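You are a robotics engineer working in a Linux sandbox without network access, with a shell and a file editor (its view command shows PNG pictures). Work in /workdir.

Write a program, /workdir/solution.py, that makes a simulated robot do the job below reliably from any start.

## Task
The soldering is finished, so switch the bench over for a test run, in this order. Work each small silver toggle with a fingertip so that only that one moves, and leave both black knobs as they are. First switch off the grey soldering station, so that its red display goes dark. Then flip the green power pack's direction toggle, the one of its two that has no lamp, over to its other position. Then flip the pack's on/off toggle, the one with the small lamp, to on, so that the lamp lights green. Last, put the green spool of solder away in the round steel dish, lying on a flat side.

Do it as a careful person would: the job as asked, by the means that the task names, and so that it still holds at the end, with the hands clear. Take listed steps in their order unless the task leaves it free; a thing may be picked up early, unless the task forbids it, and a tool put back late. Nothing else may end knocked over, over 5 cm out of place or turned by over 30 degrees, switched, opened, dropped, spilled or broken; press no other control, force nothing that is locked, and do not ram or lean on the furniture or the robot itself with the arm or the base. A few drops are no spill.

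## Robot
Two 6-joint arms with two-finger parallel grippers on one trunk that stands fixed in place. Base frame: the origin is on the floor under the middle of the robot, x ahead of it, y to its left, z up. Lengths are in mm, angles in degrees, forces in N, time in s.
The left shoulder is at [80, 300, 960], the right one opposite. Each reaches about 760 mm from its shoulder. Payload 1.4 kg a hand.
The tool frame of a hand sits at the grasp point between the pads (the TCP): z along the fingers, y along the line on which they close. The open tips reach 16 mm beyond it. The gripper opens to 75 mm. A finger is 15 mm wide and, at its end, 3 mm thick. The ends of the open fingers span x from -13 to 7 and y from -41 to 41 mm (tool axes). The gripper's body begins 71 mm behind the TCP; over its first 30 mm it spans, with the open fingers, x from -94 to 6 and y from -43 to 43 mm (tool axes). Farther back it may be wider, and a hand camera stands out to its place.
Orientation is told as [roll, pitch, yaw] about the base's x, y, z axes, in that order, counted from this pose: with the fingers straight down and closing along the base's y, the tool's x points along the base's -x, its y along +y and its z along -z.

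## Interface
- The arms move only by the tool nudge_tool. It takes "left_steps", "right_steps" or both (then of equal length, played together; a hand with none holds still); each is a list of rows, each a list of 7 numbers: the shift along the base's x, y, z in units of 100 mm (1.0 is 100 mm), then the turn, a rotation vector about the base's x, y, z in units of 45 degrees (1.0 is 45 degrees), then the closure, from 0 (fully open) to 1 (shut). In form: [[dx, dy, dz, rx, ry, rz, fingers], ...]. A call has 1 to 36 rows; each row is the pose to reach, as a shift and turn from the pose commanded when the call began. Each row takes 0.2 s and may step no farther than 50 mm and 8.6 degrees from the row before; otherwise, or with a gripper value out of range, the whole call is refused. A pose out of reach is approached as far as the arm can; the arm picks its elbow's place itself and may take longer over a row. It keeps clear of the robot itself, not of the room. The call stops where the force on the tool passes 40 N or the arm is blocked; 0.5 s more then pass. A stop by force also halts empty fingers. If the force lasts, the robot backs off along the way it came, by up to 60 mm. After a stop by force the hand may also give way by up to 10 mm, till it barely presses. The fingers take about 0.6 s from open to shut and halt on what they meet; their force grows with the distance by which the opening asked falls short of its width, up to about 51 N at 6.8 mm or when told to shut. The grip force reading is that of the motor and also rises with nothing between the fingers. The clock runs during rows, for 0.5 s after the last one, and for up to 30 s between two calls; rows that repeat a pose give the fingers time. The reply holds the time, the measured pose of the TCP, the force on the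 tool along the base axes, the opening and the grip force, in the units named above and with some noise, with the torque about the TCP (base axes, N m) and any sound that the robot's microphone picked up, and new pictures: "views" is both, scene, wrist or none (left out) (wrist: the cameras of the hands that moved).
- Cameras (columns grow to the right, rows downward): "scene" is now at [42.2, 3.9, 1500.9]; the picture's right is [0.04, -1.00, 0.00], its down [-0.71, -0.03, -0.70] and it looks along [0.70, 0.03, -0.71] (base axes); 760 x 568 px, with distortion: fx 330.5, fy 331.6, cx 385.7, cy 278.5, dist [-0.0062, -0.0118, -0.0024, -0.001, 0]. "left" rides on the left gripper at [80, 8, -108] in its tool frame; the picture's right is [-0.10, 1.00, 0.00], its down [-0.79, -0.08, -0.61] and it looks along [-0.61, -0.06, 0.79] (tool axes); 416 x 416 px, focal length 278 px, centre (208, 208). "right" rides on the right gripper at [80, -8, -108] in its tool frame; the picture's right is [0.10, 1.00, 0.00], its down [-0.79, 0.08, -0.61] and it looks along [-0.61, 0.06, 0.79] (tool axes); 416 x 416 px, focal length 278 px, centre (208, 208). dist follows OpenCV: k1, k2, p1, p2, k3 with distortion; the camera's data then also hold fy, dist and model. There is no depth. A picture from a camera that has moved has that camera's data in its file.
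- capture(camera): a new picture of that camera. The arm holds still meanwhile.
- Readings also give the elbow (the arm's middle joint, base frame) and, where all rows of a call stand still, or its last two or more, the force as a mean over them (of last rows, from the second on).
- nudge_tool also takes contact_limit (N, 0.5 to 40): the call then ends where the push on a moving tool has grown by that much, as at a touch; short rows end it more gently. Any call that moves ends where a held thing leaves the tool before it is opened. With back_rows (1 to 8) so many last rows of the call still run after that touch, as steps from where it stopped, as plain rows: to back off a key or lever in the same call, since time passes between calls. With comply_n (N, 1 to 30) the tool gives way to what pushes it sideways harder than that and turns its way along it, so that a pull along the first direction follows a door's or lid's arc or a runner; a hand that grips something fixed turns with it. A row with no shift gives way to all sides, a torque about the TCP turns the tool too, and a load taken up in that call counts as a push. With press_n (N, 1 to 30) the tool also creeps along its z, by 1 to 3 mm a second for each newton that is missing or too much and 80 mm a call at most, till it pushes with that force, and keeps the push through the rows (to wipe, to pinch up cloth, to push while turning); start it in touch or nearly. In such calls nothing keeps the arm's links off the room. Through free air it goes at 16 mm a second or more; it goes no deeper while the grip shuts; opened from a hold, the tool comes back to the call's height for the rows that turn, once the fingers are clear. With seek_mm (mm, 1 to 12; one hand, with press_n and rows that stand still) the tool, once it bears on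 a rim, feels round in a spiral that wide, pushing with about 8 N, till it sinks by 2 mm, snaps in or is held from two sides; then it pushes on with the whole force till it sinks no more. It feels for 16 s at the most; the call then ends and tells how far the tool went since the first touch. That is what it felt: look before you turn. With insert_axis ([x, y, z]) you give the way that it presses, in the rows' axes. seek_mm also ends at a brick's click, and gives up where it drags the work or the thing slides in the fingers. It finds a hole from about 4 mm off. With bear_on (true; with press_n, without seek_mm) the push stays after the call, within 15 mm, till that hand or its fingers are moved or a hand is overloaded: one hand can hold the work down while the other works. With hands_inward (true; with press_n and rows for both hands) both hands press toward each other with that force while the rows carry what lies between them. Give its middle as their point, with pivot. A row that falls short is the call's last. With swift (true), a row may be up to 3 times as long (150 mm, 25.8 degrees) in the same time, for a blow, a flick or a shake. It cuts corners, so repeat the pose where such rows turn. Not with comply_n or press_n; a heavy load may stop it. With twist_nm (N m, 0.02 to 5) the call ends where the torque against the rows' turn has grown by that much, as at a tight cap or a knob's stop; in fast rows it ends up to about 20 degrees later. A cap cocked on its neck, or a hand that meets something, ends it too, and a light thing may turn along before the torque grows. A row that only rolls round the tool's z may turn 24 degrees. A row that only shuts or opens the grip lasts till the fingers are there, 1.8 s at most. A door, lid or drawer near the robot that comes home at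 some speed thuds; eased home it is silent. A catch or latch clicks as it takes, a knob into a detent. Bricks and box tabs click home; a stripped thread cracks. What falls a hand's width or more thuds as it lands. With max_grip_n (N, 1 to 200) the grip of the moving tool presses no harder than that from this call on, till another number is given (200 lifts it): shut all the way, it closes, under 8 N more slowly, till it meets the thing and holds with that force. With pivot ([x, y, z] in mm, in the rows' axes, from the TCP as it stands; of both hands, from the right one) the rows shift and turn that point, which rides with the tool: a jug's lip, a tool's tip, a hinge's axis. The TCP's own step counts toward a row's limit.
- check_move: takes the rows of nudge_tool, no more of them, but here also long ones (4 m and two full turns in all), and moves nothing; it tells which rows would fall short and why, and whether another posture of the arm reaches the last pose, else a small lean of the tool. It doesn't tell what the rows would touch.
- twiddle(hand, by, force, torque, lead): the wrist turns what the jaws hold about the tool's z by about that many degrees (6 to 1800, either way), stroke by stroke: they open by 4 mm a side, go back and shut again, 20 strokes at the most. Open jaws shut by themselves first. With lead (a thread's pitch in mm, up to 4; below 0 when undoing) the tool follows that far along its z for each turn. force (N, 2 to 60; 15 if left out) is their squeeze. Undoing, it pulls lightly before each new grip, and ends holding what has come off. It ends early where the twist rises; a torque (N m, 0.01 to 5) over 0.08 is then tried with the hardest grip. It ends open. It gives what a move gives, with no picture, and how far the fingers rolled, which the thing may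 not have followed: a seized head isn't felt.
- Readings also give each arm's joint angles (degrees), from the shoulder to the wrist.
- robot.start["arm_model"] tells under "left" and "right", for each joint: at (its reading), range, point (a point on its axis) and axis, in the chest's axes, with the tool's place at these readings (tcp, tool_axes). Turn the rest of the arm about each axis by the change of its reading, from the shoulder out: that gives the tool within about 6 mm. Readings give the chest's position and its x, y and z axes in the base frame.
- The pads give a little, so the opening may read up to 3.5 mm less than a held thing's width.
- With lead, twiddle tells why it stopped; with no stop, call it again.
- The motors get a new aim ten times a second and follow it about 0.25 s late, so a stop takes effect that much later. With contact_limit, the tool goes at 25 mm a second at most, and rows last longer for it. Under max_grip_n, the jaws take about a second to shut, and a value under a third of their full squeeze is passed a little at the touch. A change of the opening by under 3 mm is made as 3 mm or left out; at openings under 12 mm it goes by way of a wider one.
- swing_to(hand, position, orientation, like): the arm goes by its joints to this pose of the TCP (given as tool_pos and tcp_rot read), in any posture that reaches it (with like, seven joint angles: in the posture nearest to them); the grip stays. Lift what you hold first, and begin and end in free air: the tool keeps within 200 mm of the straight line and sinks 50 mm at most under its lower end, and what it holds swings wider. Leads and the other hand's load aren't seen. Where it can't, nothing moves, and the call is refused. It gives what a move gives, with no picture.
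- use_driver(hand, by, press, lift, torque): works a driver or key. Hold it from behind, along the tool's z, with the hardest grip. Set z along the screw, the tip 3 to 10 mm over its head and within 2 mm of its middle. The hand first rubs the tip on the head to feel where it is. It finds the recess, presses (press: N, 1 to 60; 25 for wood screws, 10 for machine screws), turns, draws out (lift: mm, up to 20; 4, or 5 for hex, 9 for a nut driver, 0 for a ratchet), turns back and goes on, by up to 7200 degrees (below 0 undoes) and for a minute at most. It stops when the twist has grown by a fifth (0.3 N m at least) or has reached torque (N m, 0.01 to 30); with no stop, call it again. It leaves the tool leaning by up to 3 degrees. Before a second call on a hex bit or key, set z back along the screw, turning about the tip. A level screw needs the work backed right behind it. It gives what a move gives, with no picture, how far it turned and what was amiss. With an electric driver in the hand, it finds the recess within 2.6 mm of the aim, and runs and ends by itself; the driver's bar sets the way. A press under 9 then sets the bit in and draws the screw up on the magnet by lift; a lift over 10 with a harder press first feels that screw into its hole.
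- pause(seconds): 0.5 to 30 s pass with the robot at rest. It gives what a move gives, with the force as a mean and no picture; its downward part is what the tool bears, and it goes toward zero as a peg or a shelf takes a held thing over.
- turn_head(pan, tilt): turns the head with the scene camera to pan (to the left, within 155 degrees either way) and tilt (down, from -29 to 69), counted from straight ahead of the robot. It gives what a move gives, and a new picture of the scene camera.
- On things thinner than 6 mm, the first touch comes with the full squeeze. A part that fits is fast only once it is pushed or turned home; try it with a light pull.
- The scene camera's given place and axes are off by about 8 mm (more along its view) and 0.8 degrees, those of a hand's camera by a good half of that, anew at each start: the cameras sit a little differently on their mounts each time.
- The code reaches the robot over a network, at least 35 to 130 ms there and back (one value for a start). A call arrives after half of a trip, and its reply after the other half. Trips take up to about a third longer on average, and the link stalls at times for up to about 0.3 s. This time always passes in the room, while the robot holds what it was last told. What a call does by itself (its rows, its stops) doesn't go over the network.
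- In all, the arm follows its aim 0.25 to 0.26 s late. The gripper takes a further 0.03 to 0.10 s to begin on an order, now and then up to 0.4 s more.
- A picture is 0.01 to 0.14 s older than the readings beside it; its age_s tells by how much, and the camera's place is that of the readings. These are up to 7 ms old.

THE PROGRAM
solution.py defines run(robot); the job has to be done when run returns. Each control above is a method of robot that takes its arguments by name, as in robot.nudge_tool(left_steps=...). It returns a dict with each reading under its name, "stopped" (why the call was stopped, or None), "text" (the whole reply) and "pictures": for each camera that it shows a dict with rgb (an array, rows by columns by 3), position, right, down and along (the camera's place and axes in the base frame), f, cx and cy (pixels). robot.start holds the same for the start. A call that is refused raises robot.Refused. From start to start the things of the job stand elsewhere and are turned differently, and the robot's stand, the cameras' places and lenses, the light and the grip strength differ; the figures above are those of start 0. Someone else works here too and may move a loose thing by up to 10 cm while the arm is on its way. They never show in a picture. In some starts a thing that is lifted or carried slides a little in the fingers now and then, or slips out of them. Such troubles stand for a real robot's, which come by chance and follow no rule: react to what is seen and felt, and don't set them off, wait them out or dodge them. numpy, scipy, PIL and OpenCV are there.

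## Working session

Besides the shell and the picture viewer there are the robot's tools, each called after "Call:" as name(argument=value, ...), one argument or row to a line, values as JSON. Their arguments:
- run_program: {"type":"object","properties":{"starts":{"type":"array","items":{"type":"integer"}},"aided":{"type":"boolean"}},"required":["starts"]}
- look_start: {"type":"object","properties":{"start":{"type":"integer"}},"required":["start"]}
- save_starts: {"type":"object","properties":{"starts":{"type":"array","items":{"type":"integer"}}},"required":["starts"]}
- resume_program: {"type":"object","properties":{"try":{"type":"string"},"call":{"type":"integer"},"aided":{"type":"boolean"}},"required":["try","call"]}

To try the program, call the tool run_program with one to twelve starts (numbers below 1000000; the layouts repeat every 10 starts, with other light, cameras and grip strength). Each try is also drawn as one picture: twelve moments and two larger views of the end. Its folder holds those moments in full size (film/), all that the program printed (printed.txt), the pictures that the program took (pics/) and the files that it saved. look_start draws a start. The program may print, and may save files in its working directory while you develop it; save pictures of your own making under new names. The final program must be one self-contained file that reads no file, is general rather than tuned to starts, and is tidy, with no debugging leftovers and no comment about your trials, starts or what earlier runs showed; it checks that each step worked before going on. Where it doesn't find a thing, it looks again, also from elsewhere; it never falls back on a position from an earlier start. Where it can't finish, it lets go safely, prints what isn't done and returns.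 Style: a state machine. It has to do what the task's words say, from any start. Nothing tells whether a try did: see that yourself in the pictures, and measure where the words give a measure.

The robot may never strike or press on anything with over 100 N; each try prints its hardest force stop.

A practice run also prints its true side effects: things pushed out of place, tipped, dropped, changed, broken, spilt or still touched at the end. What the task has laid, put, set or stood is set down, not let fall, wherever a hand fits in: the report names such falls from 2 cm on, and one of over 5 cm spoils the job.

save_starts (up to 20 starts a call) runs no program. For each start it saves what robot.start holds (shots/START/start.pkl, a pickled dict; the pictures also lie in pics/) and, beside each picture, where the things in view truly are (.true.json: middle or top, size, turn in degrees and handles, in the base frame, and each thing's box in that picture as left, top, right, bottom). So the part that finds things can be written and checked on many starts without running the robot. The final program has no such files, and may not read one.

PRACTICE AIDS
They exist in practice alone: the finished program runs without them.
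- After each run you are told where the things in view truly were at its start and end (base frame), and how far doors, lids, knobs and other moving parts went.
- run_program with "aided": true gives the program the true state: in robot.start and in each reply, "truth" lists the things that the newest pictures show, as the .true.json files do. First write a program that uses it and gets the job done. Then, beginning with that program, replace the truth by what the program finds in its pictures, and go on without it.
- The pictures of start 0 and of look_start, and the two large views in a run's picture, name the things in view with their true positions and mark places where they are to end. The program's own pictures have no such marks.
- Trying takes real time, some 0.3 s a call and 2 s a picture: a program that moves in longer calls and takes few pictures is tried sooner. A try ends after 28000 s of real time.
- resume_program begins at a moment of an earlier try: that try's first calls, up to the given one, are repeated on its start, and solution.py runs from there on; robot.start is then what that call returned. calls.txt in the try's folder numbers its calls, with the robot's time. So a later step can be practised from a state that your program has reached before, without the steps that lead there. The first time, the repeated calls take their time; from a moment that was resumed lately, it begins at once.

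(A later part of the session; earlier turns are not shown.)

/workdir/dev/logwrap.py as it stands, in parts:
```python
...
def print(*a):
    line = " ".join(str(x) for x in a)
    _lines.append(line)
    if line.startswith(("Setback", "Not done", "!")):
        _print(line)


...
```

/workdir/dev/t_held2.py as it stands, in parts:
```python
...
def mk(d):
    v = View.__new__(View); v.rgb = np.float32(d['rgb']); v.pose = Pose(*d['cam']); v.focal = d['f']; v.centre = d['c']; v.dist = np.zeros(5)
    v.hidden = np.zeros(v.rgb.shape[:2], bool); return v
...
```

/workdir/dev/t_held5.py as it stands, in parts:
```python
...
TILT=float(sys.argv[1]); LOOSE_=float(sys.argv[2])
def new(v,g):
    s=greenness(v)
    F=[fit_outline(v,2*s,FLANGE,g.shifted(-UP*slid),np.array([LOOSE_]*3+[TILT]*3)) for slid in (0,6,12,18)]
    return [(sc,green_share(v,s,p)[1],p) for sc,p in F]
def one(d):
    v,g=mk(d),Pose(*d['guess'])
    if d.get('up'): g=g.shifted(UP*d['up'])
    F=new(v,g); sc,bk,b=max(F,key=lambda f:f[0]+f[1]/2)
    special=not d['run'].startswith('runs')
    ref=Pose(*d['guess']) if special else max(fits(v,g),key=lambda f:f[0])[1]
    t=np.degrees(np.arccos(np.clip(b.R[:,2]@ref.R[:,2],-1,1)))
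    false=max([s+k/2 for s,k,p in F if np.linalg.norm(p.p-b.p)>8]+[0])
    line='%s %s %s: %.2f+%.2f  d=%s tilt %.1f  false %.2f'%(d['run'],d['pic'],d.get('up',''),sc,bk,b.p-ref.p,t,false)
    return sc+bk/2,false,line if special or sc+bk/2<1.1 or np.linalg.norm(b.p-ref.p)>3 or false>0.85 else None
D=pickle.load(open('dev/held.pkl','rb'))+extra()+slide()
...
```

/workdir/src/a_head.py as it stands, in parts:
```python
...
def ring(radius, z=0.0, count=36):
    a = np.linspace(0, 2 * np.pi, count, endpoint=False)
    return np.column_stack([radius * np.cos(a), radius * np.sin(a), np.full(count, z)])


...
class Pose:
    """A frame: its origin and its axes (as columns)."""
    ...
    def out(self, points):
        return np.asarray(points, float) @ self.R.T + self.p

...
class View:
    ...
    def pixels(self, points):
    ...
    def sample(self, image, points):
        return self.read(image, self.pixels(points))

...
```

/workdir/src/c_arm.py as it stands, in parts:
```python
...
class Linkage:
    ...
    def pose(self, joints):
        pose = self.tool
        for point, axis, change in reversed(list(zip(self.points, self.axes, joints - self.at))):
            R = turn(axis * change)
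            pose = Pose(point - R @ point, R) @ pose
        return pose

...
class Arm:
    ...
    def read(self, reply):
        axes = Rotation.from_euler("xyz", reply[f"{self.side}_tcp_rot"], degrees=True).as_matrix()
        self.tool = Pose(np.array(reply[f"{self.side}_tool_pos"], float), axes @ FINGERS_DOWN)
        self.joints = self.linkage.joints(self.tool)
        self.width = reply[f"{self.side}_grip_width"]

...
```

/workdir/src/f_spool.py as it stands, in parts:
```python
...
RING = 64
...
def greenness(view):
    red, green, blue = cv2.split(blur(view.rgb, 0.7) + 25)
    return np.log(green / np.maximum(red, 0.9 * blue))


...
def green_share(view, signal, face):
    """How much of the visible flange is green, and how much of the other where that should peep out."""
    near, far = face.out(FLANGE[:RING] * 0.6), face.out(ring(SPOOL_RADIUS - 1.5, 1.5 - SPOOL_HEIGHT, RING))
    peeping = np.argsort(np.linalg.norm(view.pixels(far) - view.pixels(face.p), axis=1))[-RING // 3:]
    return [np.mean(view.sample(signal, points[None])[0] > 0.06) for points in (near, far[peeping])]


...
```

```bash
cd /workdir && python3 - <<'EOF'
s=open('dev/t_held5.py').read()
s=s.replace("green_share(v,s,p)[1]","back(v,s,p)").replace("def new(v,g):",'''RAD,Z,DIL=float(sys.argv[3]),float(sys.argv[4]),int(sys.argv[5])
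def back(view,signal,face):
    far=face.out(ring(RAD,Z,RING))
    peeping=np.argsort(np.linalg.norm(view.pixels(far)-view.pixels(face.p),axis=1))[-RING//3:]
    if DIL<0: peeping=np.argsort(np.linalg.norm(far-view.pose.p,axis=1))[:RING//3]
    if abs(DIL)>1: signal=cv2.dilate(signal,np.ones((abs(DIL),abs(DIL))))
    return np.mean(view.sample(signal,far[peeping][None])[0]>0.06)
def new(v,g):''').replace("sc+bk/2<1.1","sc+bk/2<1.05")
open('dev/t_held5.py','w').write(s)
EOF
for a in "26 -25 1" "26 -25 -1"; do echo "== $a"; OMP_NUM_THREADS=1 python3 dev/t_held5.py 2 30 $a | grep -v " [39]: \| 16: "; done
```

```text
== 26 -25 1
runs/031_start40 26 : 0.97+0.00  d=[ 0.  -0.1 -0. ] tilt 0.0  false 0.64
runs/031_start40 27 : 0.98+0.05  d=[-0.4 -0.2  0. ] tilt 0.0  false 0.62
runs/031_start40 28 : 0.94+0.00  d=[-0.  0. -0.] tilt 0.1  false 0.61
runs/031_start41 29 : 1.00+0.00  d=[-0.1 -0.1  0.1] tilt 0.2  false 0.70
runs/031_start41 30 : 1.00+0.00  d=[ 0.1  0.  -0. ] tilt 0.1  false 0.72
runs/031_start41 31 : 0.98+0.00  d=[ 0.1  0.  -0. ] tilt 0.1  false 0.72
runs/031_start42 30 : 1.00+0.00  d=[-0.  0.  0.] tilt 0.1  false 0.80
runs/031_start42 31 : 0.95+0.00  d=[-0.1 -0.   0. ] tilt 0.1  false 0.75
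runs/031_start42 35 : 1.00+0.00  d=[ 0.2  0.  -0.1] tilt 0.0  false 0.81
runs/031_start42 36 : 0.98+0.00  d=[ 0.1  0.  -0. ] tilt 0.1  false 0.78
runs/031_start42 37 : 0.88+0.00  d=[ 0.2  0.  -0. ] tilt 0.1  false 0.80
runs/031_start42 38 : 0.91+0.00  d=[ 0.3  0.2 -0. ] tilt 0.2  false 0.77
runs/031_start43 28 : 1.00+0.09  d=[ 0.1  0.  -0. ] tilt 0.1  false 0.67
runs/031_start43 29 : 1.00+0.00  d=[ 0.  0. -0.] tilt 0.0  false 0.70
runs/031_start44 25 : 1.00+0.00  d=[ 0.2 -0.1 -0.1] tilt 0.1  false 0.77
runs/031_start44 26 : 1.00+0.00  d=[ 0.1  0.  -0.1] tilt 0.1  false 0.78
runs/031_start44 31 : 1.00+0.00  d=[ 0.2 -0.1 -0.1] tilt 0.0  false 0.81
runs/031_start44 32 : 1.00+0.00  d=[0. 0. 0.] tilt 0.0  false 0.78
runs/031_start44 33 : 0.94+0.00  d=[-0.5 -0.2  0.1] tilt 0.4  false 0.80
runs/031_start45 28 : 1.00+0.00  d=[-0.1  0.   0.1] tilt 0.1  false 0.64
runs/031_start45 29 : 1.00+0.00  d=[-0.1  0.2  0.1] tilt 0.2  false 0.64
runs/031_start45 30 : 0.92+0.00  d=[ 0.6  0.4 -0.2] tilt 0.6  false 0.64
runs/031_start45 31 : 0.91+0.00  d=[ 0.2  0.2 -0.1] tilt 0.2  false 0.70
runs/031_start46 30 : 1.00+0.00  d=[-0.1  0.1  0. ] tilt 0.1  false 0.73
runs/031_start46 31 : 0.98+0.00  d=[ 0.2 -0.1 -0.1] tilt 0.0  false 0.72
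runs/031_start46 32 : 0.89+0.00  d=[-0.3 -0.1  0. ] tilt 0.3  false 0.78
runs/031_start46 33 : 0.95+0.00  d=[ 0.1  0.  -0. ] tilt 0.2  false 0.69
runs/031_start47 26 : 1.00+0.00  d=[-0.1 -0.   0. ] tilt 0.0  false 0.67
runs/031_start47 27 : 0.98+0.00  d=[ 0.1  0.  -0. ] tilt 0.1  false 0.69
runs/031_start47 28 : 0.86+0.18  d=[-0.4 -0.2  0.1] tilt 0.1  false 0.66
runs/031_start47 29 : 0.97+0.05  d=[ 0.2  0.1 -0.1] tilt 0.2  false 0.66
runs/031_start48 23 : 1.00+0.00  d=[-0.1 -0.   0. ] tilt 0.2  false 0.70
runs/031_start48 24 : 0.94+0.00  d=[-0.   0.1 -0. ] tilt 0.2  false 0.69
runs/031_start48 25 : 0.72+0.00  d=[ 1.2  2.2 -3.2] tilt 6.9  false 0.64
runs/031_start48 26 : 0.80+0.14  d=[-0.1 -0.1  0. ] tilt 0.2  false 0.67
runs/031_start49 24 : 1.00+0.00  d=[-0.  0.  0.] tilt 0.1  false 0.66
runs/031_start49 25 : 0.98+0.00  d=[-0.  0.  0.] tilt 0.1  false 0.66
runs/031_start49 29 : 1.00+0.00  d=[ 0.1 -0.1 -0. ] tilt 0.0  false 0.66
runs/031_start49 30 : 0.98+0.00  d=[ 0.   0.1 -0. ] tilt 0.1  false 0.64
runs/031_start49 35 : 1.00+0.00  d=[-0.1 -0.   0. ] tilt 0.1  false 0.69
runs/031_start49 36 : 0.98+0.00  d=[ 0.2  0.1 -0.1] tilt 0.1  false 0.70
runs/031_start49 37 : 0.92+0.00  d=[-0. -0.  0.] tilt 0.1  false 0.67
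runs/031_start49 38 : 0.98+0.00  d=[ 0.1 -0.  -0. ] tilt 0.1  false 0.66
runs/031_start52 31 : 1.00+0.00  d=[ 0. -0. -0.] tilt 0.0  false 0.66
runs/031_start52 32 : 0.94+0.00  d=[ 0.3 -0.3 -0.1] tilt 0.2  false 0.66
runs/031_start52 33 : 0.84+0.00  d=[-0.  -0.1 -0. ] tilt 0.1  false 0.62
runs/031_start52 34 : 0.91+0.09  d=[ 0.2  0.  -0. ] tilt 0.0  false 0.56
runs/031_start56 28 : 1.00+0.05  d=[-0.1  0.   0. ] tilt 0.0  false 0.72
runs/031_start56 29 : 0.98+0.00  d=[-0.  0.  0.] tilt 0.1  false 0.70
runs/031_start56 30 : 0.92+0.05  d=[-0.5 -0.2  0.2] tilt 0.3  false 0.70
runs/031_start56 31 : 0.89+0.32  d=[ 0.3  0.2 -0.1] tilt 0.2  false 0.69
runs/038_start218287 8 : 0.91+0.09  d=[-0.  -0.1 -0. ] tilt 0.0  false 0.66
runs/039_start218287 25 : 1.00+0.05  d=[ 0.4  0.  -0.1] tilt 0.1  false 0.66
runs/039_start218287 26 : 1.00+0.00  d=[ 0.2 -0.1 -0.1] tilt 0.1  false 0.66
runs/039_start218287 27 : 0.95+0.00  d=[-0.3 -0.1  0.1] tilt 0.1  false 0.66
runs/039_start218287 28 : 0.92+0.00  d=[ 0.2  0.  -0. ] tilt 0.0  false 0.66
runs/039_start218287 29 : 0.89+0.00  d=[ 0.2  0.  -0. ] tilt 0.1  false 0.66
runs/039_start218287 30 : 0.94+0.09  d=[ 0.2  0.1 -0.1] tilt 0.1  false 0.62
runs/039_start3302 30 : 1.00+0.00  d=[-0.1  0.1  0. ] tilt 0.1  false 0.72
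runs/039_start3302 31 : 0.98+0.00  d=[ 0.1  0.  -0. ] tilt 0.1  false 0.78
runs/039_start3302 32 : 0.92+0.00  d=[ 0.6 -0.1 -0.2] tilt 0.2  false 0.80
runs/039_start3302 33 : 0.94+0.00  d=[ 0.1  0.  -0.1] tilt 0.1  false 0.78
runs/039_start3302 34 : 0.86+0.00  d=[-0.4 -0.1  0.1] tilt 0.1  false 0.78
runs/039_start3302 35 : 0.94+0.05  d=[0. 0. 0.] tilt 0.1  false 0.78
runs/039_start52621 35 : 1.00+0.00  d=[-0.1 -0.   0. ] tilt 0.0  false 0.69
runs/039_start52621 36 : 1.00+0.00  d=[ 0.1 -0.  -0.1] tilt 0.2  false 0.70
runs/039_start52621 37 : 1.00+0.00  d=[-0.  0. -0.] tilt 0.1  false 0.69
runs/039_start52621 38 : 0.91+0.05  d=[ 0.1  0.  -0.1] tilt 0.1  false 0.67
runs/039_start52621 39 : 0.91+0.05  d=[ 0.3  0.1 -0.1] tilt 0.2  false 0.66
runs/039_start988 26 : 1.00+0.00  d=[-0.2 -0.3  0.1] tilt 0.2  false 0.70
runs/039_start988 27 : 1.00+0.00  d=[ 0.1  0.2 -0.1] tilt 0.2  false 0.70
runs/039_start988 28 : 0.95+0.00  d=[-0.1 -0.1  0.1] tilt 0.1  false 0.72
runs/039_start988 29 : 0.91+0.00  d=[-0.2 -0.2  0.1] tilt 0.1  false 0.70
runs/039_start988 30 : 0.83+0.00  d=[ 0.1  0.  -0.1] tilt 0.0  false 0.66
runs/039_start988 31 : 0.80+0.18  d=[-0.2 -0.2  0.1] tilt 0.1  false 0.70
runs/040_start0 7 : 1.00+0.00  d=[ 0.1 -0.  -0. ] tilt 0.1  false 0.66
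runs/040_start0 8 : 0.98+0.00  d=[-0.   0.1 -0. ] tilt 0.1  false 0.73
runs/040_start0 9 : 0.92+0.00  d=[-0.  -0.1 -0. ] tilt 0.1  false 0.70
runs/040_start0 10 : 0.92+0.05  d=[0.  0.1 0. ] tilt 0.2  false 0.69
runs/040_start0 11 : 0.92+0.09  d=[-0.8 -0.6  0.1] tilt 0.2  false 0.58
runs/040_start1 8 : 1.00+0.00  d=[ 0.   0.1 -0. ] tilt 0.1  false 0.72
runs/040_start1 9 : 1.00+0.00  d=[-0.1 -0.1  0.1] tilt 0.1  false 0.72
runs/040_start1 10 : 0.94+0.00  d=[ 0.4  0.2 -0.1] tilt 0.5  false 0.73
runs/040_start1 11 : 0.95+0.00  d=[ 0.4  0.2 -0.2] tilt 0.2  false 0.75
runs/040_start1 12 : 0.91+0.00  d=[-0.4 -0.2  0.1] tilt 0.1  false 0.72
runs/040_start3 11 : 1.00+0.00  d=[-0.2  0.1  0.1] tilt 0.1  false 0.66
runs/040_start3 12 : 1.00+0.00  d=[ 0.2 -0.1 -0.1] tilt 0.1  false 0.64
runs/040_start3 13 : 1.00+0.00  d=[0.1 0.  0. ] tilt 0.0  false 0.64
runs/040_start3 14 : 0.94+0.00  d=[ 0.  0. -0.] tilt 0.1  false 0.65
runs/040_start5 8 : 1.00+0.00  d=[-0.  0.  0.] tilt 0.1  false 0.66
runs/040_start5 9 : 0.98+0.00  d=[ 0.3 -0.1 -0.2] tilt 0.2  false 0.67
runs/040_start5 10 : 0.97+0.00  d=[-0.3 -0.   0.1] tilt 0.1  false 0.69
runs/040_start5 11 : 0.94+0.00  d=[ 0.1  0.1 -0. ] tilt 0.0  false 0.64
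runs/040_start5 12 : 0.91+0.00  d=[-1.2 -1.   0.5] tilt 0.5  false 0.64
runs/040_start5 13 : 0.92+0.00  d=[ 0.5  0.3 -0.2] tilt 0.2  false 0.67
runs/040_start5 20 : 0.97+0.00  d=[-0.3 -0.2  0.1] tilt 0.4  false 0.56
runs/040_start8 7 : 1.00+0.00  d=[ 0.1  0.1 -0. ] tilt 0.1  false 0.70
runs/040_start8 8 : 1.00+0.00  d=[ 0. -0. -0.] tilt 0.0  false 0.70
runs/040_start8 9 : 1.00+0.00  d=[ 0.1  0.1 -0.1] tilt 0.2  false 0.72
runs/040_start8 10 : 0.95+0.00  d=[-0.  0.  0.] tilt 0.0  false 0.70
runs/040_start8 11 : 0.94+0.00  d=[ 0.1  0.1 -0. ] tilt 0.1  false 0.69
runs/040_start8 12 : 0.91+0.00  d=[ 0.1  0.1 -0. ] tilt 0.1  false 0.69
runs/040_start9 6 : 1.00+0.05  d=[-0. -0.  0.] tilt 0.0  false 0.64
runs/040_start9 7 : 1.00+0.00  d=[ 0.6  0.  -0.3] tilt 0.3  false 0.66
runs/040_start9 8 : 1.00+0.00  d=[-0.1 -0.1  0. ] tilt 0.1  false 0.67
runs/040_start9 9 : 0.98+0.00  d=[ 0.3  0.  -0.1] tilt 0.2  false 0.64
runs/040_start9 10 : 1.00+0.00  d=[ 0.1  0.  -0. ] tilt 0.1  false 0.67
runs/040_start9 11 : 1.00+0.00  d=[-0.1 -0.   0. ] tilt 0.1  false 0.66
runs/041_start0 7 : 1.00+0.09  d=[ 0.2 -0.1 -0. ] tilt 0.1  false 0.67
runs/041_start0 8 : 0.97+0.05  d=[-0.  0.  0.] tilt 0.2  false 0.67
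runs/041_start0 9 : 0.94+0.14  d=[ 0.3 -0.1 -0. ] tilt 0.0  false 0.73
runs/041_start0 16 : 0.00+0.00  d=[0. 0. 0.] tilt 0.0  false 0.00
runs/041_start0 29 : 1.00+0.05  d=[ 0. -0.  0.] tilt 0.0  false 0.64
runs/041_start0 30 : 1.00+0.00  d=[ 0.   0.4 -0.2] tilt 0.2  false 0.66
runs/041_start0 31 : 0.95+0.00  d=[-0.1 -0.2  0.1] tilt 0.3  false 0.64
runs/041_start1 7 : 1.00+0.00  d=[ 0.1  0.  -0.1] tilt 0.0  false 0.70
runs/041_start1 8 : 0.98+0.00  d=[ 0.3  0.  -0.1] tilt 0.1  false 0.70
runs/041_start1 9 : 0.95+0.00  d=[-0.2 -0.   0.1] tilt 0.0  false 0.67
runs/041_start1 10 : 0.89+0.00  d=[-0.3 -0.1  0.1] tilt 0.0  false 0.58
runs/041_start1 11 : 0.89+0.00  d=[-1.8 -1.   0.7] tilt 0.8  false 0.64
runs/041_start11 7 : 1.00+0.00  d=[-0.2 -0.1  0.1] tilt 0.2  false 0.66
runs/041_start11 8 : 0.98+0.00  d=[ 0.2  0.1 -0.2] tilt 0.3  false 0.69
runs/041_start11 9 : 0.94+0.00  d=[ 0.1  0.1 -0.1] tilt 0.1  false 0.64
runs/041_start11 10 : 0.92+0.00  d=[-0.3 -0.2  0.2] tilt 0.3  false 0.64
runs/041_start11 11 : 0.91+0.00  d=[ 0.2  0.  -0.1] tilt 0.2  false 0.64
runs/041_start21 8 : 1.00+0.00  d=[ 0.  0. -0.] tilt 0.1  false 0.67
runs/041_start21 9 : 0.97+0.00  d=[ 0.2  0.  -0.1] tilt 0.1  false 0.64
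runs/041_start21 10 : 1.00+0.00  d=[-0.  0.  0.] tilt 0.0  false 0.64
runs/041_start21 11 : 0.97+0.00  d=[ 0.1  0.  -0.1] tilt 0.1  false 0.58
runs/041_start21 12 : 0.92+0.00  d=[ 0.3  0.1 -0.1] tilt 0.1  false 0.59
runs/042_start0 8 : 1.00+0.00  d=[-0.1  0.   0. ] tilt 0.0  false 0.67
runs/042_start0 9 : 0.94+0.00  d=[ 0.2 -0.1 -0. ] tilt 0.1  false 0.66
runs/042_start0 14 : 0.98+0.09  d=[-0.2  0.   0. ] tilt 0.0  false 0.69
runs/042_start0 15 : 0.98+0.00  d=[ 0.3  0.  -0.1] tilt 0.2  false 0.66
runs/042_start0 16 : 0.98+0.00  d=[-0.3 -0.1  0. ] tilt 0.1  false 0.62
runs/042_start0 17 : 0.95+0.00  d=[-0.2 -0.1  0.1] tilt 0.1  false 0.66
runs/042_start0 19 : 0.94+0.00  d=[ 0.2  0.2 -0. ] tilt 0.1  false 0.64
runs/042_start10 6 : 1.00+0.00  d=[-0.1 -0.1 -0. ] tilt 0.1  false 0.66
runs/042_start10 11 : 0.98+0.00  d=[ 0.2 -0.1 -0. ] tilt 0.0  false 0.66
runs/042_start10 12 : 0.98+0.00  d=[ 0.4 -0.2 -0.1] tilt 0.1  false 0.67
runs/042_start10 16 : 1.00+0.00  d=[ 0.2  0.  -0. ] tilt 0.0  false 0.72
runs/042_start10 17 : 0.95+0.00  d=[ 0.4  0.  -0. ] tilt 0.5  false 0.73
runs/042_start10 24 : 1.00+0.00  d=[-0.1 -0.   0.1] tilt 0.2  false 0.67
runs/042_start10 25 : 0.97+0.00  d=[ 0.1 -0.  -0. ] tilt 0.1  false 0.66
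runs/042_start10 30 : 0.97+0.00  d=[0. 0. 0.] tilt 0.1  false 0.34
runs/042_start10 31 : 0.81+0.14  d=[ 0.6 -0.3 -0.3] tilt 0.3  false 0.34
runs/042_start10 32 : 0.97+0.00  d=[ 0.2 -0.1 -0.1] tilt 0.1  false 0.61
runs/042_start10 33 : 0.97+0.05  d=[-0. -0.  0.] tilt 0.1  false 0.61
runs/042_start10 34 : 0.91+0.00  d=[ 0.2  0.1 -0. ] tilt 0.2  false 0.66
runs/042_start2 18 : 1.00+0.00  d=[ 0. -0. -0.] tilt 0.0  false 0.77
runs/042_start2 19 : 0.95+0.00  d=[0. 0. 0.] tilt 0.0  false 0.80
runs/042_start5 6 : 1.00+0.00  d=[-0.2  0.2  0.1] tilt 0.1  false 0.67
runs/042_start5 7 : 0.97+0.00  d=[0.  0.1 0.1] tilt 0.3  false 0.64
runs/042_start8 7 : 1.00+0.05  d=[ 0.1  0.1 -0.1] tilt 0.1  false 0.70
runs/042_start8 8 : 1.00+0.00  d=[ 0.1  0.1 -0.1] tilt 0.2  false 0.70
runs/042_start9 6 : 1.00+0.00  d=[-0. -0.  0.] tilt 0.0  false 0.67
runs/042_start9 7 : 1.00+0.00  d=[ 0.3  0.  -0.1] tilt 0.2  false 0.64
runs/042_start9 13 : 1.00+0.00  d=[ 0. -0. -0.] tilt 0.1  false 0.67
runs/042_start9 14 : 1.00+0.00  d=[ 0.1 -0.  -0.1] tilt 0.0  false 0.69
runs/042_start9 15 : 0.98+0.00  d=[ 0.2  0.2 -0.1] tilt 0.2  false 0.59
runs/042_start9 16 : 1.00+0.00  d=[-0.  -0.   0.1] tilt 0.1  false 0.59
runs/043_start0 8 : 0.98+0.00  d=[ 0.1  0.1 -0. ] tilt 0.1  false 0.67
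runs/043_start0 16 : 1.00+0.00  d=[ 0.1 -0.1 -0. ] tilt 0.0  false 0.66
runs/043_start0 17 : 0.97+0.00  d=[ 0.8 -0.7 -0.5] tilt 0.3  false 0.67
runs/043_start0 18 : 0.97+0.00  d=[-0.4  0.4  0.2] tilt 0.2  false 0.66
runs/043_start0 19 : 0.94+0.09  d=[ 0.3  0.2 -0.1] tilt 0.2  false 0.61
runs/043_start0 20 : 0.91+0.09  d=[-0.1 -0.  -0. ] tilt 0.2  false 0.64
runs/043_start5 7 : 1.00+0.00  d=[ 0.1 -0.1 -0. ] tilt 0.1  false 0.69
runs/043_start5 8 : 0.94+0.00  d=[ 0.4 -0.2 -0.2] tilt 0.3  false 0.19
runs/043_start5 16 : 1.00+0.00  d=[-0.1  0.1  0.1] tilt 0.1  false 0.66
runs/043_start5 17 : 0.97+0.00  d=[ 0.1  0.  -0. ] tilt 0.2  false 0.69
runs/043_start5 18 : 1.00+0.00  d=[-0.1  0.   0.1] tilt 0.1  false 0.69
runs/043_start5 19 : 1.00+0.00  d=[0. 0. 0.] tilt 0.0  false 0.67
runs/043_start5 20 : 0.97+0.00  d=[-0.4 -0.2  0.2] tilt 0.2  false 0.58
runs/043_start6 10 : 1.00+0.00  d=[-0.2  0.1  0.1] tilt 0.1  false 0.72
runs/043_start6 11 : 0.97+0.00  d=[ 0.9 -0.8 -0.4] tilt 0.5  false 0.75
runs/043_start7 7 : 0.98+0.09  d=[ 0. -0. -0.] tilt 0.0  false 0.70
runs/043_start7 8 : 0.98+0.00  d=[ 0.8 -0.  -0.2] tilt 0.2  false 0.66
runs/043_start7 14 : 1.00+0.00  d=[-0.1  0.1  0. ] tilt 0.0  false 0.69
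runs/043_start7 15 : 0.83+0.00  d=[ 0.6 -0.4 -0.3] tilt 0.3  false 0.73
runs/043_start7 16 : 0.92+0.00  d=[ 0.1 -0.  -0. ] tilt 0.1  false 0.72
runs/043_start7 17 : 0.91+0.00  d=[-0.7 -0.4  0.3] tilt 0.2  false 0.70
runs/043_start8 7 : 1.00+0.00  d=[ 0.1  0.1 -0.1] tilt 0.1  false 0.69
runs/043_start8 8 : 0.98+0.00  d=[ 0.1  0.1 -0.1] tilt 0.1  false 0.70
runs/044_start2 12 : 1.00+0.00  d=[ 0.2 -0.1 -0.1] tilt 0.0  false 0.66
runs/044_start2 13 : 1.00+0.00  d=[ 0.1 -0.   0. ] tilt 0.1  false 0.72
runs/044_start2 21 : 1.00+0.00  d=[-0.3  0.2  0.1] tilt 0.2  false 0.69
runs/044_start2 22 : 1.00+0.00  d=[ 0.3 -0.1 -0.2] tilt 0.3  false 0.70
runs/044_start2 23 : 0.81+0.00  d=[0. 0. 0.] tilt 0.1  false 0.69
runs/044_start4 7 : 1.00+0.00  d=[ 0.1  0.  -0. ] tilt 0.1  false 0.80
runs/044_start4 8 : 0.98+0.00  d=[ 0.1 -0.  -0. ] tilt 0.1  false 0.78
runs/044_start4 14 : 1.00+0.00  d=[-0.2 -0.1  0.1] tilt 0.1  false 0.69
runs/044_start4 15 : 1.00+0.00  d=[ 0.2  0.1 -0.1] tilt 0.1  false 0.67
runs/044_start4 16 : 0.98+0.00  d=[-0.2 -0.2  0.1] tilt 0.1  false 0.70
runs/044_start6 10 : 1.00+0.00  d=[-0.2  0.1  0.1] tilt 0.2  false 0.70
runs/044_start6 11 : 0.97+0.00  d=[ 1.1 -0.8 -0.6] tilt 0.6  false 0.69
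runs/044_start6 18 : 1.00+0.00  d=[-0.3  0.1  0.1] tilt 0.1  false 0.70
runs/044_start6 19 : 0.91+0.00  d=[ 0.3 -0.1 -0.2] tilt 0.1  false 0.69
runs/044_start6 20 : 0.94+0.00  d=[-0.1  0.1  0.1] tilt 0.1  false 0.70
runs/044_start6 21 : 0.95+0.00  d=[ 0.  -0.1 -0. ] tilt 0.1  false 0.69
runs/044_start8 7 : 1.00+0.09  d=[-0. -0.  0.] tilt 0.0  false 0.69
runs/044_start8 8 : 1.00+0.00  d=[ 0.3  0.3 -0.2] tilt 0.2  false 0.67
runs/044_start8 15 : 1.00+0.00  d=[ 0.1 -0.  -0. ] tilt 0.1  false 0.69
runs/044_start8 16 : 1.00+0.00  d=[ 0.2 -0.1 -0.1] tilt 0.1  false 0.70
runs/044_start8 17 : 1.00+0.00  d=[-0.2  0.1  0.1] tilt 0.1  false 0.69
runs/044_start8 18 : 0.94+0.00  d=[-0.2 -0.2  0.1] tilt 0.2  false 0.67
045_start722302 152 : 0.98+0.00  d=[-0.  0.  0.] tilt 0.1  false 0.66
045_start722302 156 : 0.62+0.00  d=[-0.1  0.1  0.1] tilt 0.4  false 0.62
045_start722302 161 : 0.66+0.00  d=[  8.9   0.3 -22. ] tilt 0.5  false 0.53
< truncated lines 211-245 >
...se 0.78
runs/031_start44 33 : 0.94+0.00  d=[-0.5 -0.2  0.1] tilt 0.4  false 0.80
runs/031_start45 28 : 1.00+0.00  d=[-0.1  0.   0.1] tilt 0.1  false 0.64
runs/031_start45 29 : 1.00+0.00  d=[-0.1  0.2  0.1] tilt 0.2  false 0.64
runs/031_start45 30 : 0.92+0.00  d=[ 0.6  0.4 -0.2] tilt 0.6  false 0.64
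runs/031_start45 31 : 0.91+0.00  d=[ 0.2  0.2 -0.1] tilt 0.2  false 0.70
runs/031_start46 30 : 1.00+0.00  d=[-0.1  0.1  0. ] tilt 0.1  false 0.73
runs/031_start46 31 : 0.98+0.00  d=[ 0.2 -0.1 -0.1] tilt 0.0  false 0.72
runs/031_start46 32 : 0.89+0.00  d=[-0.3 -0.1  0. ] tilt 0.3  false 0.78
runs/031_start46 33 : 0.95+0.00  d=[ 0.1  0.  -0. ] tilt 0.2  false 0.69
runs/031_start47 26 : 1.00+0.00  d=[-0.1 -0.   0. ] tilt 0.0  false 0.67
runs/031_start47 27 : 0.98+0.00  d=[ 0.1  0.  -0. ] tilt 0.1  false 0.69
runs/031_start47 28 : 0.89+0.05  d=[-0.6 -0.3  0.1] tilt 0.2  false 0.66
runs/031_start47 29 : 0.97+0.00  d=[ 0.2  0.1 -0.1] tilt 0.2  false 0.66
runs/031_start48 23 : 1.00+0.00  d=[-0.1 -0.   0. ] tilt 0.2  false 0.70
runs/031_start48 24 : 0.94+0.00  d=[-0.   0.1 -0. ] tilt 0.2  false 0.69
runs/031_start48 25 : 0.72+0.00  d=[ 1.2  2.2 -3.2] tilt 6.9  false 0.64
runs/031_start48 26 : 0.80+0.14  d=[-0.1 -0.1  0. ] tilt 0.2  false 0.67
runs/031_start49 24 : 1.00+0.00  d=[-0.  0.  0.] tilt 0.1  false 0.66
runs/031_start49 25 : 0.98+0.00  d=[-0.  0.  0.] tilt 0.1  false 0.66
runs/031_start49 29 : 1.00+0.00  d=[ 0.1 -0.1 -0. ] tilt 0.0  false 0.66
runs/031_start49 30 : 0.98+0.00  d=[ 0.   0.1 -0. ] tilt 0.1  false 0.64
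runs/031_start49 35 : 1.00+0.00  d=[-0.1 -0.   0. ] tilt 0.1  false 0.69
runs/031_start49 36 : 0.98+0.00  d=[ 0.2  0.1 -0.1] tilt 0.1  false 0.70
runs/031_start49 37 : 0.92+0.00  d=[-0. -0.  0.] tilt 0.1  false 0.67
runs/031_start49 38 : 0.98+0.00  d=[ 0.1 -0.  -0. ] tilt 0.1  false 0.66
runs/031_start52 31 : 1.00+0.00  d=[ 0. -0. -0.] tilt 0.0  false 0.66
runs/031_start52 32 : 0.94+0.00  d=[ 0.3 -0.3 -0.1] tilt 0.2  false 0.66
runs/031_start52 33 : 0.84+0.00  d=[-0.  -0.1 -0. ] tilt 0.1  false 0.62
runs/031_start52 34 : 0.91+0.00  d=[ 0.2  0.  -0. ] tilt 0.0  false 0.56
runs/031_start56 28 : 1.00+0.05  d=[-0.1  0.   0. ] tilt 0.0  false 0.72
runs/031_start56 29 : 0.98+0.00  d=[-0.  0.  0.] tilt 0.1  false 0.70
runs/031_start56 30 : 0.92+0.05  d=[-0.5 -0.2  0.2] tilt 0.3  false 0.70
runs/038_start218287 8 : 0.91+0.00  d=[-0.4 -0.4  0.1] tilt 0.1  false 0.66
runs/039_start218287 25 : 1.00+0.00  d=[ 0.1 -0.  -0. ] tilt 0.0  false 0.66
runs/039_start218287 26 : 1.00+0.00  d=[ 0.2 -0.1 -0.1] tilt 0.1  false 0.66
runs/039_start218287 27 : 0.95+0.00  d=[-0.3 -0.1  0.1] tilt 0.1  false 0.66
runs/039_start218287 28 : 0.92+0.00  d=[ 0.2  0.  -0. ] tilt 0.0  false 0.66
runs/039_start218287 29 : 0.89+0.00  d=[ 0.2  0.  -0. ] tilt 0.1  false 0.66
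runs/039_start218287 30 : 0.94+0.00  d=[ 0.2  0.1 -0.1] tilt 0.1  false 0.62
runs/039_start3302 30 : 1.00+0.00  d=[-0.1  0.1  0. ] tilt 0.1  false 0.72
runs/039_start3302 31 : 0.98+0.00  d=[ 0.1  0.  -0. ] tilt 0.1  false 0.78
runs/039_start3302 32 : 0.92+0.00  d=[ 0.6 -0.1 -0.2] tilt 0.2  false 0.80
runs/039_start3302 33 : 0.94+0.00  d=[ 0.1  0.  -0.1] tilt 0.1  false 0.78
runs/039_start3302 34 : 0.86+0.00  d=[-0.4 -0.1  0.1] tilt 0.1  false 0.78
runs/039_start3302 35 : 0.94+0.00  d=[0. 0. 0.] tilt 0.1  false 0.78
runs/039_start52621 35 : 1.00+0.00  d=[-0.1 -0.   0. ] tilt 0.0  false 0.69
runs/039_start52621 36 : 1.00+0.00  d=[ 0.1 -0.  -0.1] tilt 0.2  false 0.70
runs/039_start52621 37 : 1.00+0.00  d=[-0.  0. -0.] tilt 0.1  false 0.69
runs/039_start52621 38 : 0.91+0.05  d=[ 0.1  0.  -0.1] tilt 0.1  false 0.67
runs/039_start52621 39 : 0.91+0.00  d=[ 0.3  0.1 -0.1] tilt 0.2  false 0.66
runs/039_start988 26 : 1.00+0.00  d=[-0.2 -0.3  0.1] tilt 0.2  false 0.70
runs/039_start988 27 : 1.00+0.00  d=[ 0.1  0.2 -0.1] tilt 0.2  false 0.70
runs/039_start988 28 : 0.95+0.00  d=[-0.1 -0.1  0.1] tilt 0.1  false 0.72
runs/039_start988 29 : 0.91+0.00  d=[-0.2 -0.2  0.1] tilt 0.1  false 0.70
runs/039_start988 30 : 0.83+0.00  d=[ 0.1  0.  -0.1] tilt 0.0  false 0.66
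runs/039_start988 31 : 0.80+0.19  d=[-0.2 -0.2  0.1] tilt 0.1  false 0.70
runs/040_start0 7 : 1.00+0.00  d=[ 0.1 -0.  -0. ] tilt 0.1  false 0.66
runs/040_start0 8 : 0.98+0.00  d=[-0.   0.1 -0. ] tilt 0.1  false 0.73
runs/040_start0 9 : 0.92+0.00  d=[-0.  -0.1 -0. ] tilt 0.1  false 0.70
runs/040_start0 10 : 0.92+0.00  d=[-3.1 -1.2  0.2] tilt 0.6  false 0.69
runs/040_start0 11 : 0.92+0.00  d=[-0.8 -0.6  0.1] tilt 0.2  false 0.58
runs/040_start1 8 : 1.00+0.00  d=[ 0.   0.1 -0. ] tilt 0.1  false 0.72
runs/040_start1 9 : 1.00+0.00  d=[-0.1 -0.1  0.1] tilt 0.1  false 0.72
runs/040_start1 10 : 0.94+0.00  d=[ 0.4  0.2 -0.1] tilt 0.5  false 0.73
runs/040_start1 11 : 0.95+0.00  d=[ 0.4  0.2 -0.2] tilt 0.2  false 0.75
runs/040_start1 12 : 0.91+0.00  d=[-0.4 -0.2  0.1] tilt 0.1  false 0.72
runs/040_start3 11 : 1.00+0.00  d=[-0.2  0.1  0.1] tilt 0.1  false 0.66
runs/040_start3 12 : 1.00+0.00  d=[ 0.2 -0.1 -0.1] tilt 0.1  false 0.64
runs/040_start3 13 : 1.00+0.00  d=[0.1 0.  0. ] tilt 0.0  false 0.64
runs/040_start3 14 : 0.94+0.00  d=[ 0.  0. -0.] tilt 0.1  false 0.66
runs/040_start5 8 : 1.00+0.00  d=[-0.  0.  0.] tilt 0.1  false 0.66
runs/040_start5 9 : 0.98+0.00  d=[ 0.3 -0.1 -0.2] tilt 0.2  false 0.67
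runs/040_start5 10 : 0.97+0.00  d=[-0.3 -0.   0.1] tilt 0.1  false 0.69
runs/040_start5 11 : 0.94+0.00  d=[ 0.1  0.1 -0. ] tilt 0.0  false 0.64
runs/040_start5 12 : 0.91+0.00  d=[-1.2 -1.   0.5] tilt 0.5  false 0.64
runs/040_start5 13 : 0.92+0.00  d=[ 0.5  0.3 -0.2] tilt 0.2  false 0.67
runs/040_start5 20 : 0.97+0.00  d=[-0.3 -0.2  0.1] tilt 0.4  false 0.56
runs/040_start8 7 : 1.00+0.00  d=[ 0.1  0.1 -0. ] tilt 0.1  false 0.70
runs/040_start8 8 : 1.00+0.00  d=[ 0. -0. -0.] tilt 0.0  false 0.70
runs/040_start8 9 : 1.00+0.00  d=[ 0.1  0.1 -0.1] tilt 0.2  false 0.72
runs/040_start8 10 : 0.95+0.00  d=[-0.  0.  0.] tilt 0.0  false 0.70
runs/040_start8 11 : 0.94+0.00  d=[ 0.1  0.1 -0. ] tilt 0.1  false 0.69
runs/040_start8 12 : 0.91+0.00  d=[ 0.1  0.1 -0. ] tilt 0.1  false 0.69
runs/040_start9 6 : 1.00+0.00  d=[-0. -0.  0.] tilt 0.0  false 0.64
runs/040_start9 7 : 1.00+0.00  d=[ 0.6  0.  -0.3] tilt 0.3  false 0.66
runs/040_start9 8 : 1.00+0.00  d=[-0.1 -0.1  0. ] tilt 0.1  false 0.67
runs/040_start9 9 : 0.98+0.00  d=[ 0.3  0.  -0.1] tilt 0.2  false 0.64
runs/040_start9 10 : 1.00+0.00  d=[ 0.1  0.  -0. ] tilt 0.1  false 0.67
runs/040_start9 11 : 1.00+0.00  d=[-0.1 -0.   0. ] tilt 0.1  false 0.66
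runs/041_start0 7 : 1.00+0.00  d=[ 0.2 -0.1 -0. ] tilt 0.1  false 0.67
runs/041_start0 8 : 0.98+0.00  d=[-0.2  0.1  0.1] tilt 0.1  false 0.67
runs/041_start0 9 : 0.94+0.00  d=[ 0.3 -0.1 -0. ] tilt 0.0  false 0.73
runs/041_start0 16 : 0.00+0.00  d=[0. 0. 0.] tilt 0.0  false 0.00
runs/041_start0 29 : 1.00+0.00  d=[ 0. -0.  0.] tilt 0.0  false 0.64
runs/041_start0 30 : 1.00+0.00  d=[ 0.   0.4 -0.2] tilt 0.2  false 0.66
runs/041_start0 31 : 0.95+0.00  d=[-0.1 -0.2  0.1] tilt 0.3  false 0.64
runs/041_start1 7 : 1.00+0.00  d=[ 0.1  0.  -0.1] tilt 0.0  false 0.70
runs/041_start1 8 : 0.98+0.00  d=[ 0.3  0.  -0.1] tilt 0.1  false 0.70
runs/041_start1 9 : 0.95+0.00  d=[-0.2 -0.   0.1] tilt 0.0  false 0.67
runs/041_start1 10 : 0.89+0.00  d=[-0.3 -0.1  0.1] tilt 0.0  false 0.58
runs/041_start1 11 : 0.89+0.00  d=[-1.8 -1.   0.7] tilt 0.8  false 0.64
runs/041_start11 7 : 1.00+0.00  d=[-0.2 -0.1  0.1] tilt 0.2  false 0.66
runs/041_start11 8 : 0.98+0.00  d=[ 0.2  0.1 -0.2] tilt 0.3  false 0.69
runs/041_start11 9 : 0.94+0.00  d=[ 0.1  0.1 -0.1] tilt 0.1  false 0.64
runs/041_start11 10 : 0.92+0.00  d=[-0.3 -0.2  0.2] tilt 0.3  false 0.64
runs/041_start11 11 : 0.91+0.00  d=[ 0.2  0.  -0.1] tilt 0.2  false 0.64
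runs/041_start21 8 : 1.00+0.00  d=[ 0.  0. -0.] tilt 0.1  false 0.67
runs/041_start21 9 : 0.97+0.00  d=[ 0.2  0.  -0.1] tilt 0.1  false 0.64
runs/041_start21 10 : 1.00+0.00  d=[-0.  0.  0.] tilt 0.0  false 0.64
runs/041_start21 11 : 0.97+0.00  d=[ 0.1  0.  -0.1] tilt 0.1  false 0.58
runs/041_start21 12 : 0.92+0.00  d=[ 0.3  0.1 -0.1] tilt 0.1  false 0.59
runs/042_start0 8 : 1.00+0.00  d=[-0.1  0.   0. ] tilt 0.0  false 0.67
runs/042_start0 9 : 0.94+0.00  d=[ 0.2 -0.1 -0. ] tilt 0.1  false 0.66
runs/042_start0 14 : 0.98+0.00  d=[-0.2  0.   0. ] tilt 0.0  false 0.69
runs/042_start0 15 : 0.98+0.00  d=[ 0.3  0.  -0.1] tilt 0.2  false 0.66
runs/042_start0 16 : 0.98+0.00  d=[-0.3 -0.1  0. ] tilt 0.1  false 0.62
runs/042_start0 17 : 0.95+0.00  d=[-0.2 -0.1  0.1] tilt 0.1  false 0.66
runs/042_start0 18 : 0.95+0.14  d=[-0.  -0.1  0. ] tilt 0.2  false 0.55
runs/042_start0 19 : 0.94+0.00  d=[ 0.2  0.2 -0. ] tilt 0.1  false 0.64
runs/042_start10 6 : 1.00+0.00  d=[-0.1 -0.1 -0. ] tilt 0.1  false 0.66
runs/042_start10 7 : 0.95+0.05  d=[ 0.  0. -0.] tilt 0.0  false 0.69
runs/042_start10 11 : 0.98+0.00  d=[ 0.2 -0.1 -0. ] tilt 0.0  false 0.66
runs/042_start10 12 : 0.98+0.00  d=[ 0.4 -0.2 -0.1] tilt 0.1  false 0.67
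runs/042_start10 16 : 1.00+0.00  d=[ 0.2  0.  -0. ] tilt 0.0  false 0.72
runs/042_start10 17 : 0.95+0.00  d=[ 0.4  0.  -0. ] tilt 0.5  false 0.73
runs/042_start10 24 : 1.00+0.00  d=[-0.1 -0.   0.1] tilt 0.2  false 0.67
runs/042_start10 25 : 0.97+0.00  d=[ 0.1 -0.  -0. ] tilt 0.1  false 0.66
runs/042_start10 30 : 0.97+0.00  d=[0. 0. 0.] tilt 0.1  false 0.34
runs/042_start10 31 : 0.81+0.14  d=[ 0.6 -0.3 -0.3] tilt 0.3  false 0.34
runs/042_start10 32 : 0.97+0.00  d=[ 0.2 -0.1 -0.1] tilt 0.1  false 0.61
runs/042_start10 33 : 0.97+0.05  d=[-0. -0.  0.] tilt 0.1  false 0.61
runs/042_start10 34 : 0.91+0.00  d=[ 0.2  0.1 -0. ] tilt 0.2  false 0.66
runs/042_start2 18 : 1.00+0.00  d=[ 0. -0. -0.] tilt 0.0  false 0.77
runs/042_start2 19 : 0.95+0.00  d=[0. 0. 0.] tilt 0.0  false 0.80
runs/042_start5 6 : 1.00+0.00  d=[-0.2  0.2  0.1] tilt 0.1  false 0.67
runs/042_start5 7 : 0.97+0.00  d=[0.  0.1 0.1] tilt 0.3  false 0.64
runs/042_start8 7 : 1.00+0.05  d=[ 0.1  0.1 -0.1] tilt 0.1  false 0.70
runs/042_start8 8 : 1.00+0.00  d=[ 0.1  0.1 -0.1] tilt 0.2  false 0.70
runs/042_start9 6 : 1.00+0.00  d=[-0. -0.  0.] tilt 0.0  false 0.67
runs/042_start9 7 : 1.00+0.00  d=[ 0.3  0.  -0.1] tilt 0.2  false 0.64
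runs/042_start9 13 : 1.00+0.00  d=[ 0. -0. -0.] tilt 0.1  false 0.67
runs/042_start9 14 : 1.00+0.00  d=[ 0.1 -0.  -0.1] tilt 0.0  false 0.69
runs/042_start9 15 : 0.98+0.00  d=[ 0.2  0.2 -0.1] tilt 0.2  false 0.59
runs/042_start9 16 : 1.00+0.00  d=[-0.  -0.   0.1] tilt 0.1  false 0.59
runs/043_start0 7 : 0.98+0.00  d=[ 0.2  0.1 -0. ] tilt 0.1  false 0.66
runs/043_start0 8 : 0.98+0.00  d=[ 0.1  0.1 -0. ] tilt 0.1  false 0.67
runs/043_start0 16 : 1.00+0.00  d=[ 0.1 -0.1 -0. ] tilt 0.0  false 0.66
runs/043_start0 17 : 0.97+0.00  d=[ 0.8 -0.7 -0.5] tilt 0.3  false 0.67
runs/043_start0 18 : 0.97+0.00  d=[-0.4  0.4  0.2] tilt 0.2  false 0.66
runs/043_start0 19 : 0.94+0.05  d=[ 0.3  0.2 -0.1] tilt 0.2  false 0.61
runs/043_start0 20 : 0.92+0.05  d=[-0.2 -0.1  0. ] tilt 0.3  false 0.64
runs/043_start5 7 : 1.00+0.00  d=[ 0.1 -0.1 -0. ] tilt 0.1  false 0.69
runs/043_start5 8 : 0.94+0.00  d=[ 0.4 -0.2 -0.2] tilt 0.3  false 0.19
runs/043_start5 16 : 1.00+0.00  d=[-0.1  0.1  0.1] tilt 0.1  false 0.66
runs/043_start5 17 : 0.97+0.00  d=[ 0.1  0.  -0. ] tilt 0.2  false 0.69
runs/043_start5 18 : 1.00+0.00  d=[-0.1  0.   0.1] tilt 0.1  false 0.69
runs/043_start5 19 : 1.00+0.00  d=[0. 0. 0.] tilt 0.0  false 0.67
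runs/043_start5 20 : 0.97+0.00  d=[-0.4 -0.2  0.2] tilt 0.2  false 0.58
runs/043_start6 10 : 1.00+0.00  d=[-0.2  0.1  0.1] tilt 0.1  false 0.72
runs/043_start6 11 : 0.97+0.00  d=[ 0.9 -0.8 -0.4] tilt 0.5  false 0.75
runs/043_start7 7 : 0.98+0.00  d=[ 0. -0. -0.] tilt 0.0  false 0.70
runs/043_start7 8 : 0.98+0.00  d=[ 0.8 -0.  -0.2] tilt 0.2  false 0.66
runs/043_start7 14 : 1.00+0.00  d=[-0.1  0.1  0. ] tilt 0.0  false 0.69
runs/043_start7 15 : 0.83+0.00  d=[ 0.6 -0.4 -0.3] tilt 0.3  false 0.73
runs/043_start7 16 : 0.92+0.00  d=[ 0.1 -0.  -0. ] tilt 0.1  false 0.72
runs/043_start7 17 : 0.91+0.00  d=[-0.7 -0.4  0.3] tilt 0.2  false 0.70
runs/043_start8 7 : 1.00+0.00  d=[ 0.1  0.1 -0.1] tilt 0.1  false 0.69
runs/043_start8 8 : 0.98+0.00  d=[ 0.1  0.1 -0.1] tilt 0.1  false 0.70
runs/044_start2 12 : 1.00+0.00  d=[ 0.2 -0.1 -0.1] tilt 0.0  false 0.66
runs/044_start2 13 : 1.00+0.00  d=[ 0.1 -0.   0. ] tilt 0.1  false 0.72
runs/044_start2 21 : 1.00+0.00  d=[-0.3  0.2  0.1] tilt 0.2  false 0.69
runs/044_start2 22 : 1.00+0.00  d=[ 0.3 -0.1 -0.2] tilt 0.3  false 0.70
runs/044_start2 23 : 0.81+0.00  d=[0. 0. 0.] tilt 0.1  false 0.69
runs/044_start4 7 : 1.00+0.00  d=[ 0.1  0.  -0. ] tilt 0.1  false 0.80
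runs/044_start4 8 : 0.98+0.00  d=[ 0.1 -0.  -0. ] tilt 0.1  false 0.78
runs/044_start4 14 : 1.00+0.00  d=[-0.2 -0.1  0.1] tilt 0.1  false 0.69
runs/044_start4 15 : 1.00+0.00  d=[ 0.2  0.1 -0.1] tilt 0.1  false 0.67
runs/044_start4 16 : 0.98+0.00  d=[-0.2 -0.2  0.1] tilt 0.1  false 0.70
runs/044_start6 10 : 1.00+0.00  d=[-0.2  0.1  0.1] tilt 0.2  false 0.70
runs/044_start6 11 : 0.97+0.00  d=[ 1.1 -0.8 -0.6] tilt 0.6  false 0.69
runs/044_start6 18 : 1.00+0.00  d=[-0.3  0.1  0.1] tilt 0.1  false 0.70
runs/044_start6 19 : 0.91+0.00  d=[ 0.3 -0.1 -0.2] tilt 0.1  false 0.69
runs/044_start6 20 : 0.94+0.00  d=[-0.1  0.1  0.1] tilt 0.1  false 0.70
runs/044_start6 21 : 0.95+0.00  d=[ 0.  -0.1 -0. ] tilt 0.1  false 0.69
runs/044_start8 7 : 1.00+0.10  d=[-0. -0.  0.] tilt 0.0  false 0.69
runs/044_start8 8 : 1.00+0.00  d=[ 0.3  0.3 -0.2] tilt 0.2  false 0.67
runs/044_start8 15 : 1.00+0.00  d=[ 0.1 -0.  -0. ] tilt 0.1  false 0.69
runs/044_start8 16 : 1.00+0.00  d=[ 0.2 -0.1 -0.1] tilt 0.1  false 0.70
runs/044_start8 17 : 1.00+0.00  d=[-0.2  0.1  0.1] tilt 0.1  false 0.69
runs/044_start8 18 : 0.94+0.00  d=[-0.2 -0.2  0.1] tilt 0.2  false 0.67
045_start722302 152 : 0.98+0.00  d=[-0.  0.  0.] tilt 0.1  false 0.66
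045_start722302 156 : 0.62+0.00  d=[-0.1  0.1  0.1] tilt 0.4  false 0.62
045_start722302 161 : 0.66+0.00  d=[  8.9   0.3 -22. ] tilt 0.5  false 0.53
045_start722302 164 : 0.52+0.00  d=[  7.8   2.  -20.1] tilt 0.2  false 0.51
045_start722302 167 : 0.47+0.00  d=[-1.9 -0.6 -0.2] tilt 0.6  false 0.42
045_start722302 201 : 0.92+0.00  d=[ 0.4 -0.2 -0.1] tilt 0.1  false 0.66
045_start722302 205 : 0.62+0.00  d=[  4.6  -1.3 -22.7] tilt 0.3  false 0.55
045_start722302 210 : 0.70+0.00  d=[  8.5  -0.2 -22.1] tilt 0.5  false 0.55
045_start722302 214 : 0.45+0.00  d=[-0.3 -1.1  0.1] tilt 1.0  false 0.39
045_start722302 248 : 0.94+0.00  d=[-0.6  0.3  0.2] tilt 0.0  false 0.66
045_start722302 252 : 0.80+0.00  d=[-0.5 -0.2  0. ] tilt 0.3  false 0.64
045_start722302 255 : 0.89+0.00  d=[-0.1 -0.3 -0. ] tilt 0.4  false 0.72
045_start722302 258 : 0.88+0.00  d=[ 0.5 -0.7  0. ] tilt 0.5  false 0.62
045_start722302 261 : 0.84+0.00  d=[-2.7 -1.4  0.5] tilt 0.3  false 0.66
slide 90 : 1.00+0.00  d=[-0.1  0.   0.1] tilt 0.1  false 0.67
slide 96 : 1.00+0.00  d=[  3.3  -0.9 -17.1] tilt 0.8  false 0.12
slide 100 : 0.98+0.00  d=[  3.2  -1.  -16.6] tilt 1.1  false 0.00
[ 0.  44.5 46.8 54.8 98.4] [67.2 73.4 79.7 81.2]
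```

```bash
cd /workdir && cat > dev/t_held6.py <<'EOF'
import sys; sys.path.insert(0,'dev')
from t_held2 import *
D=[d for d in pickle.load(open('dev/held.pkl','rb')) if d['old']]
zs=np.arange(-17,-28,-1.0); T=[]
for d in D:
    v,f=mk(d),Pose(*d['old']); s=greenness(v); row=[]
    for z in zs:
        far=f.out(ring(26,z,RING)); near=np.argsort(np.linalg.norm(far-v.pose.p,axis=1))[:RING//3]
        row.append(np.mean(v.sample(s,far[near][None])[0]>0.06))
    T.append(row)
T=np.array(T)*100; print(zs); print(T.mean(0)); print(np.percentile(T,2,axis=0)); print(np.percentile(T,10,axis=0))
EOF
python3 dev/t_held6.py
```

```text
[-17. -18. -19. -20. -21. -22. -23. -24. -25. -26. -27.]
[52.8 77.  94.3 99.  99.1 97.7 88.3 45.5  3.2  0.7  0.5]
[19.  23.8 52.4 90.5 95.2 76.2  1.5  0.   0.   0.   0. ]
[ 23.8  38.1  71.4 100.  100.   93.3  57.1   0.    0.    0.    0. ]
```

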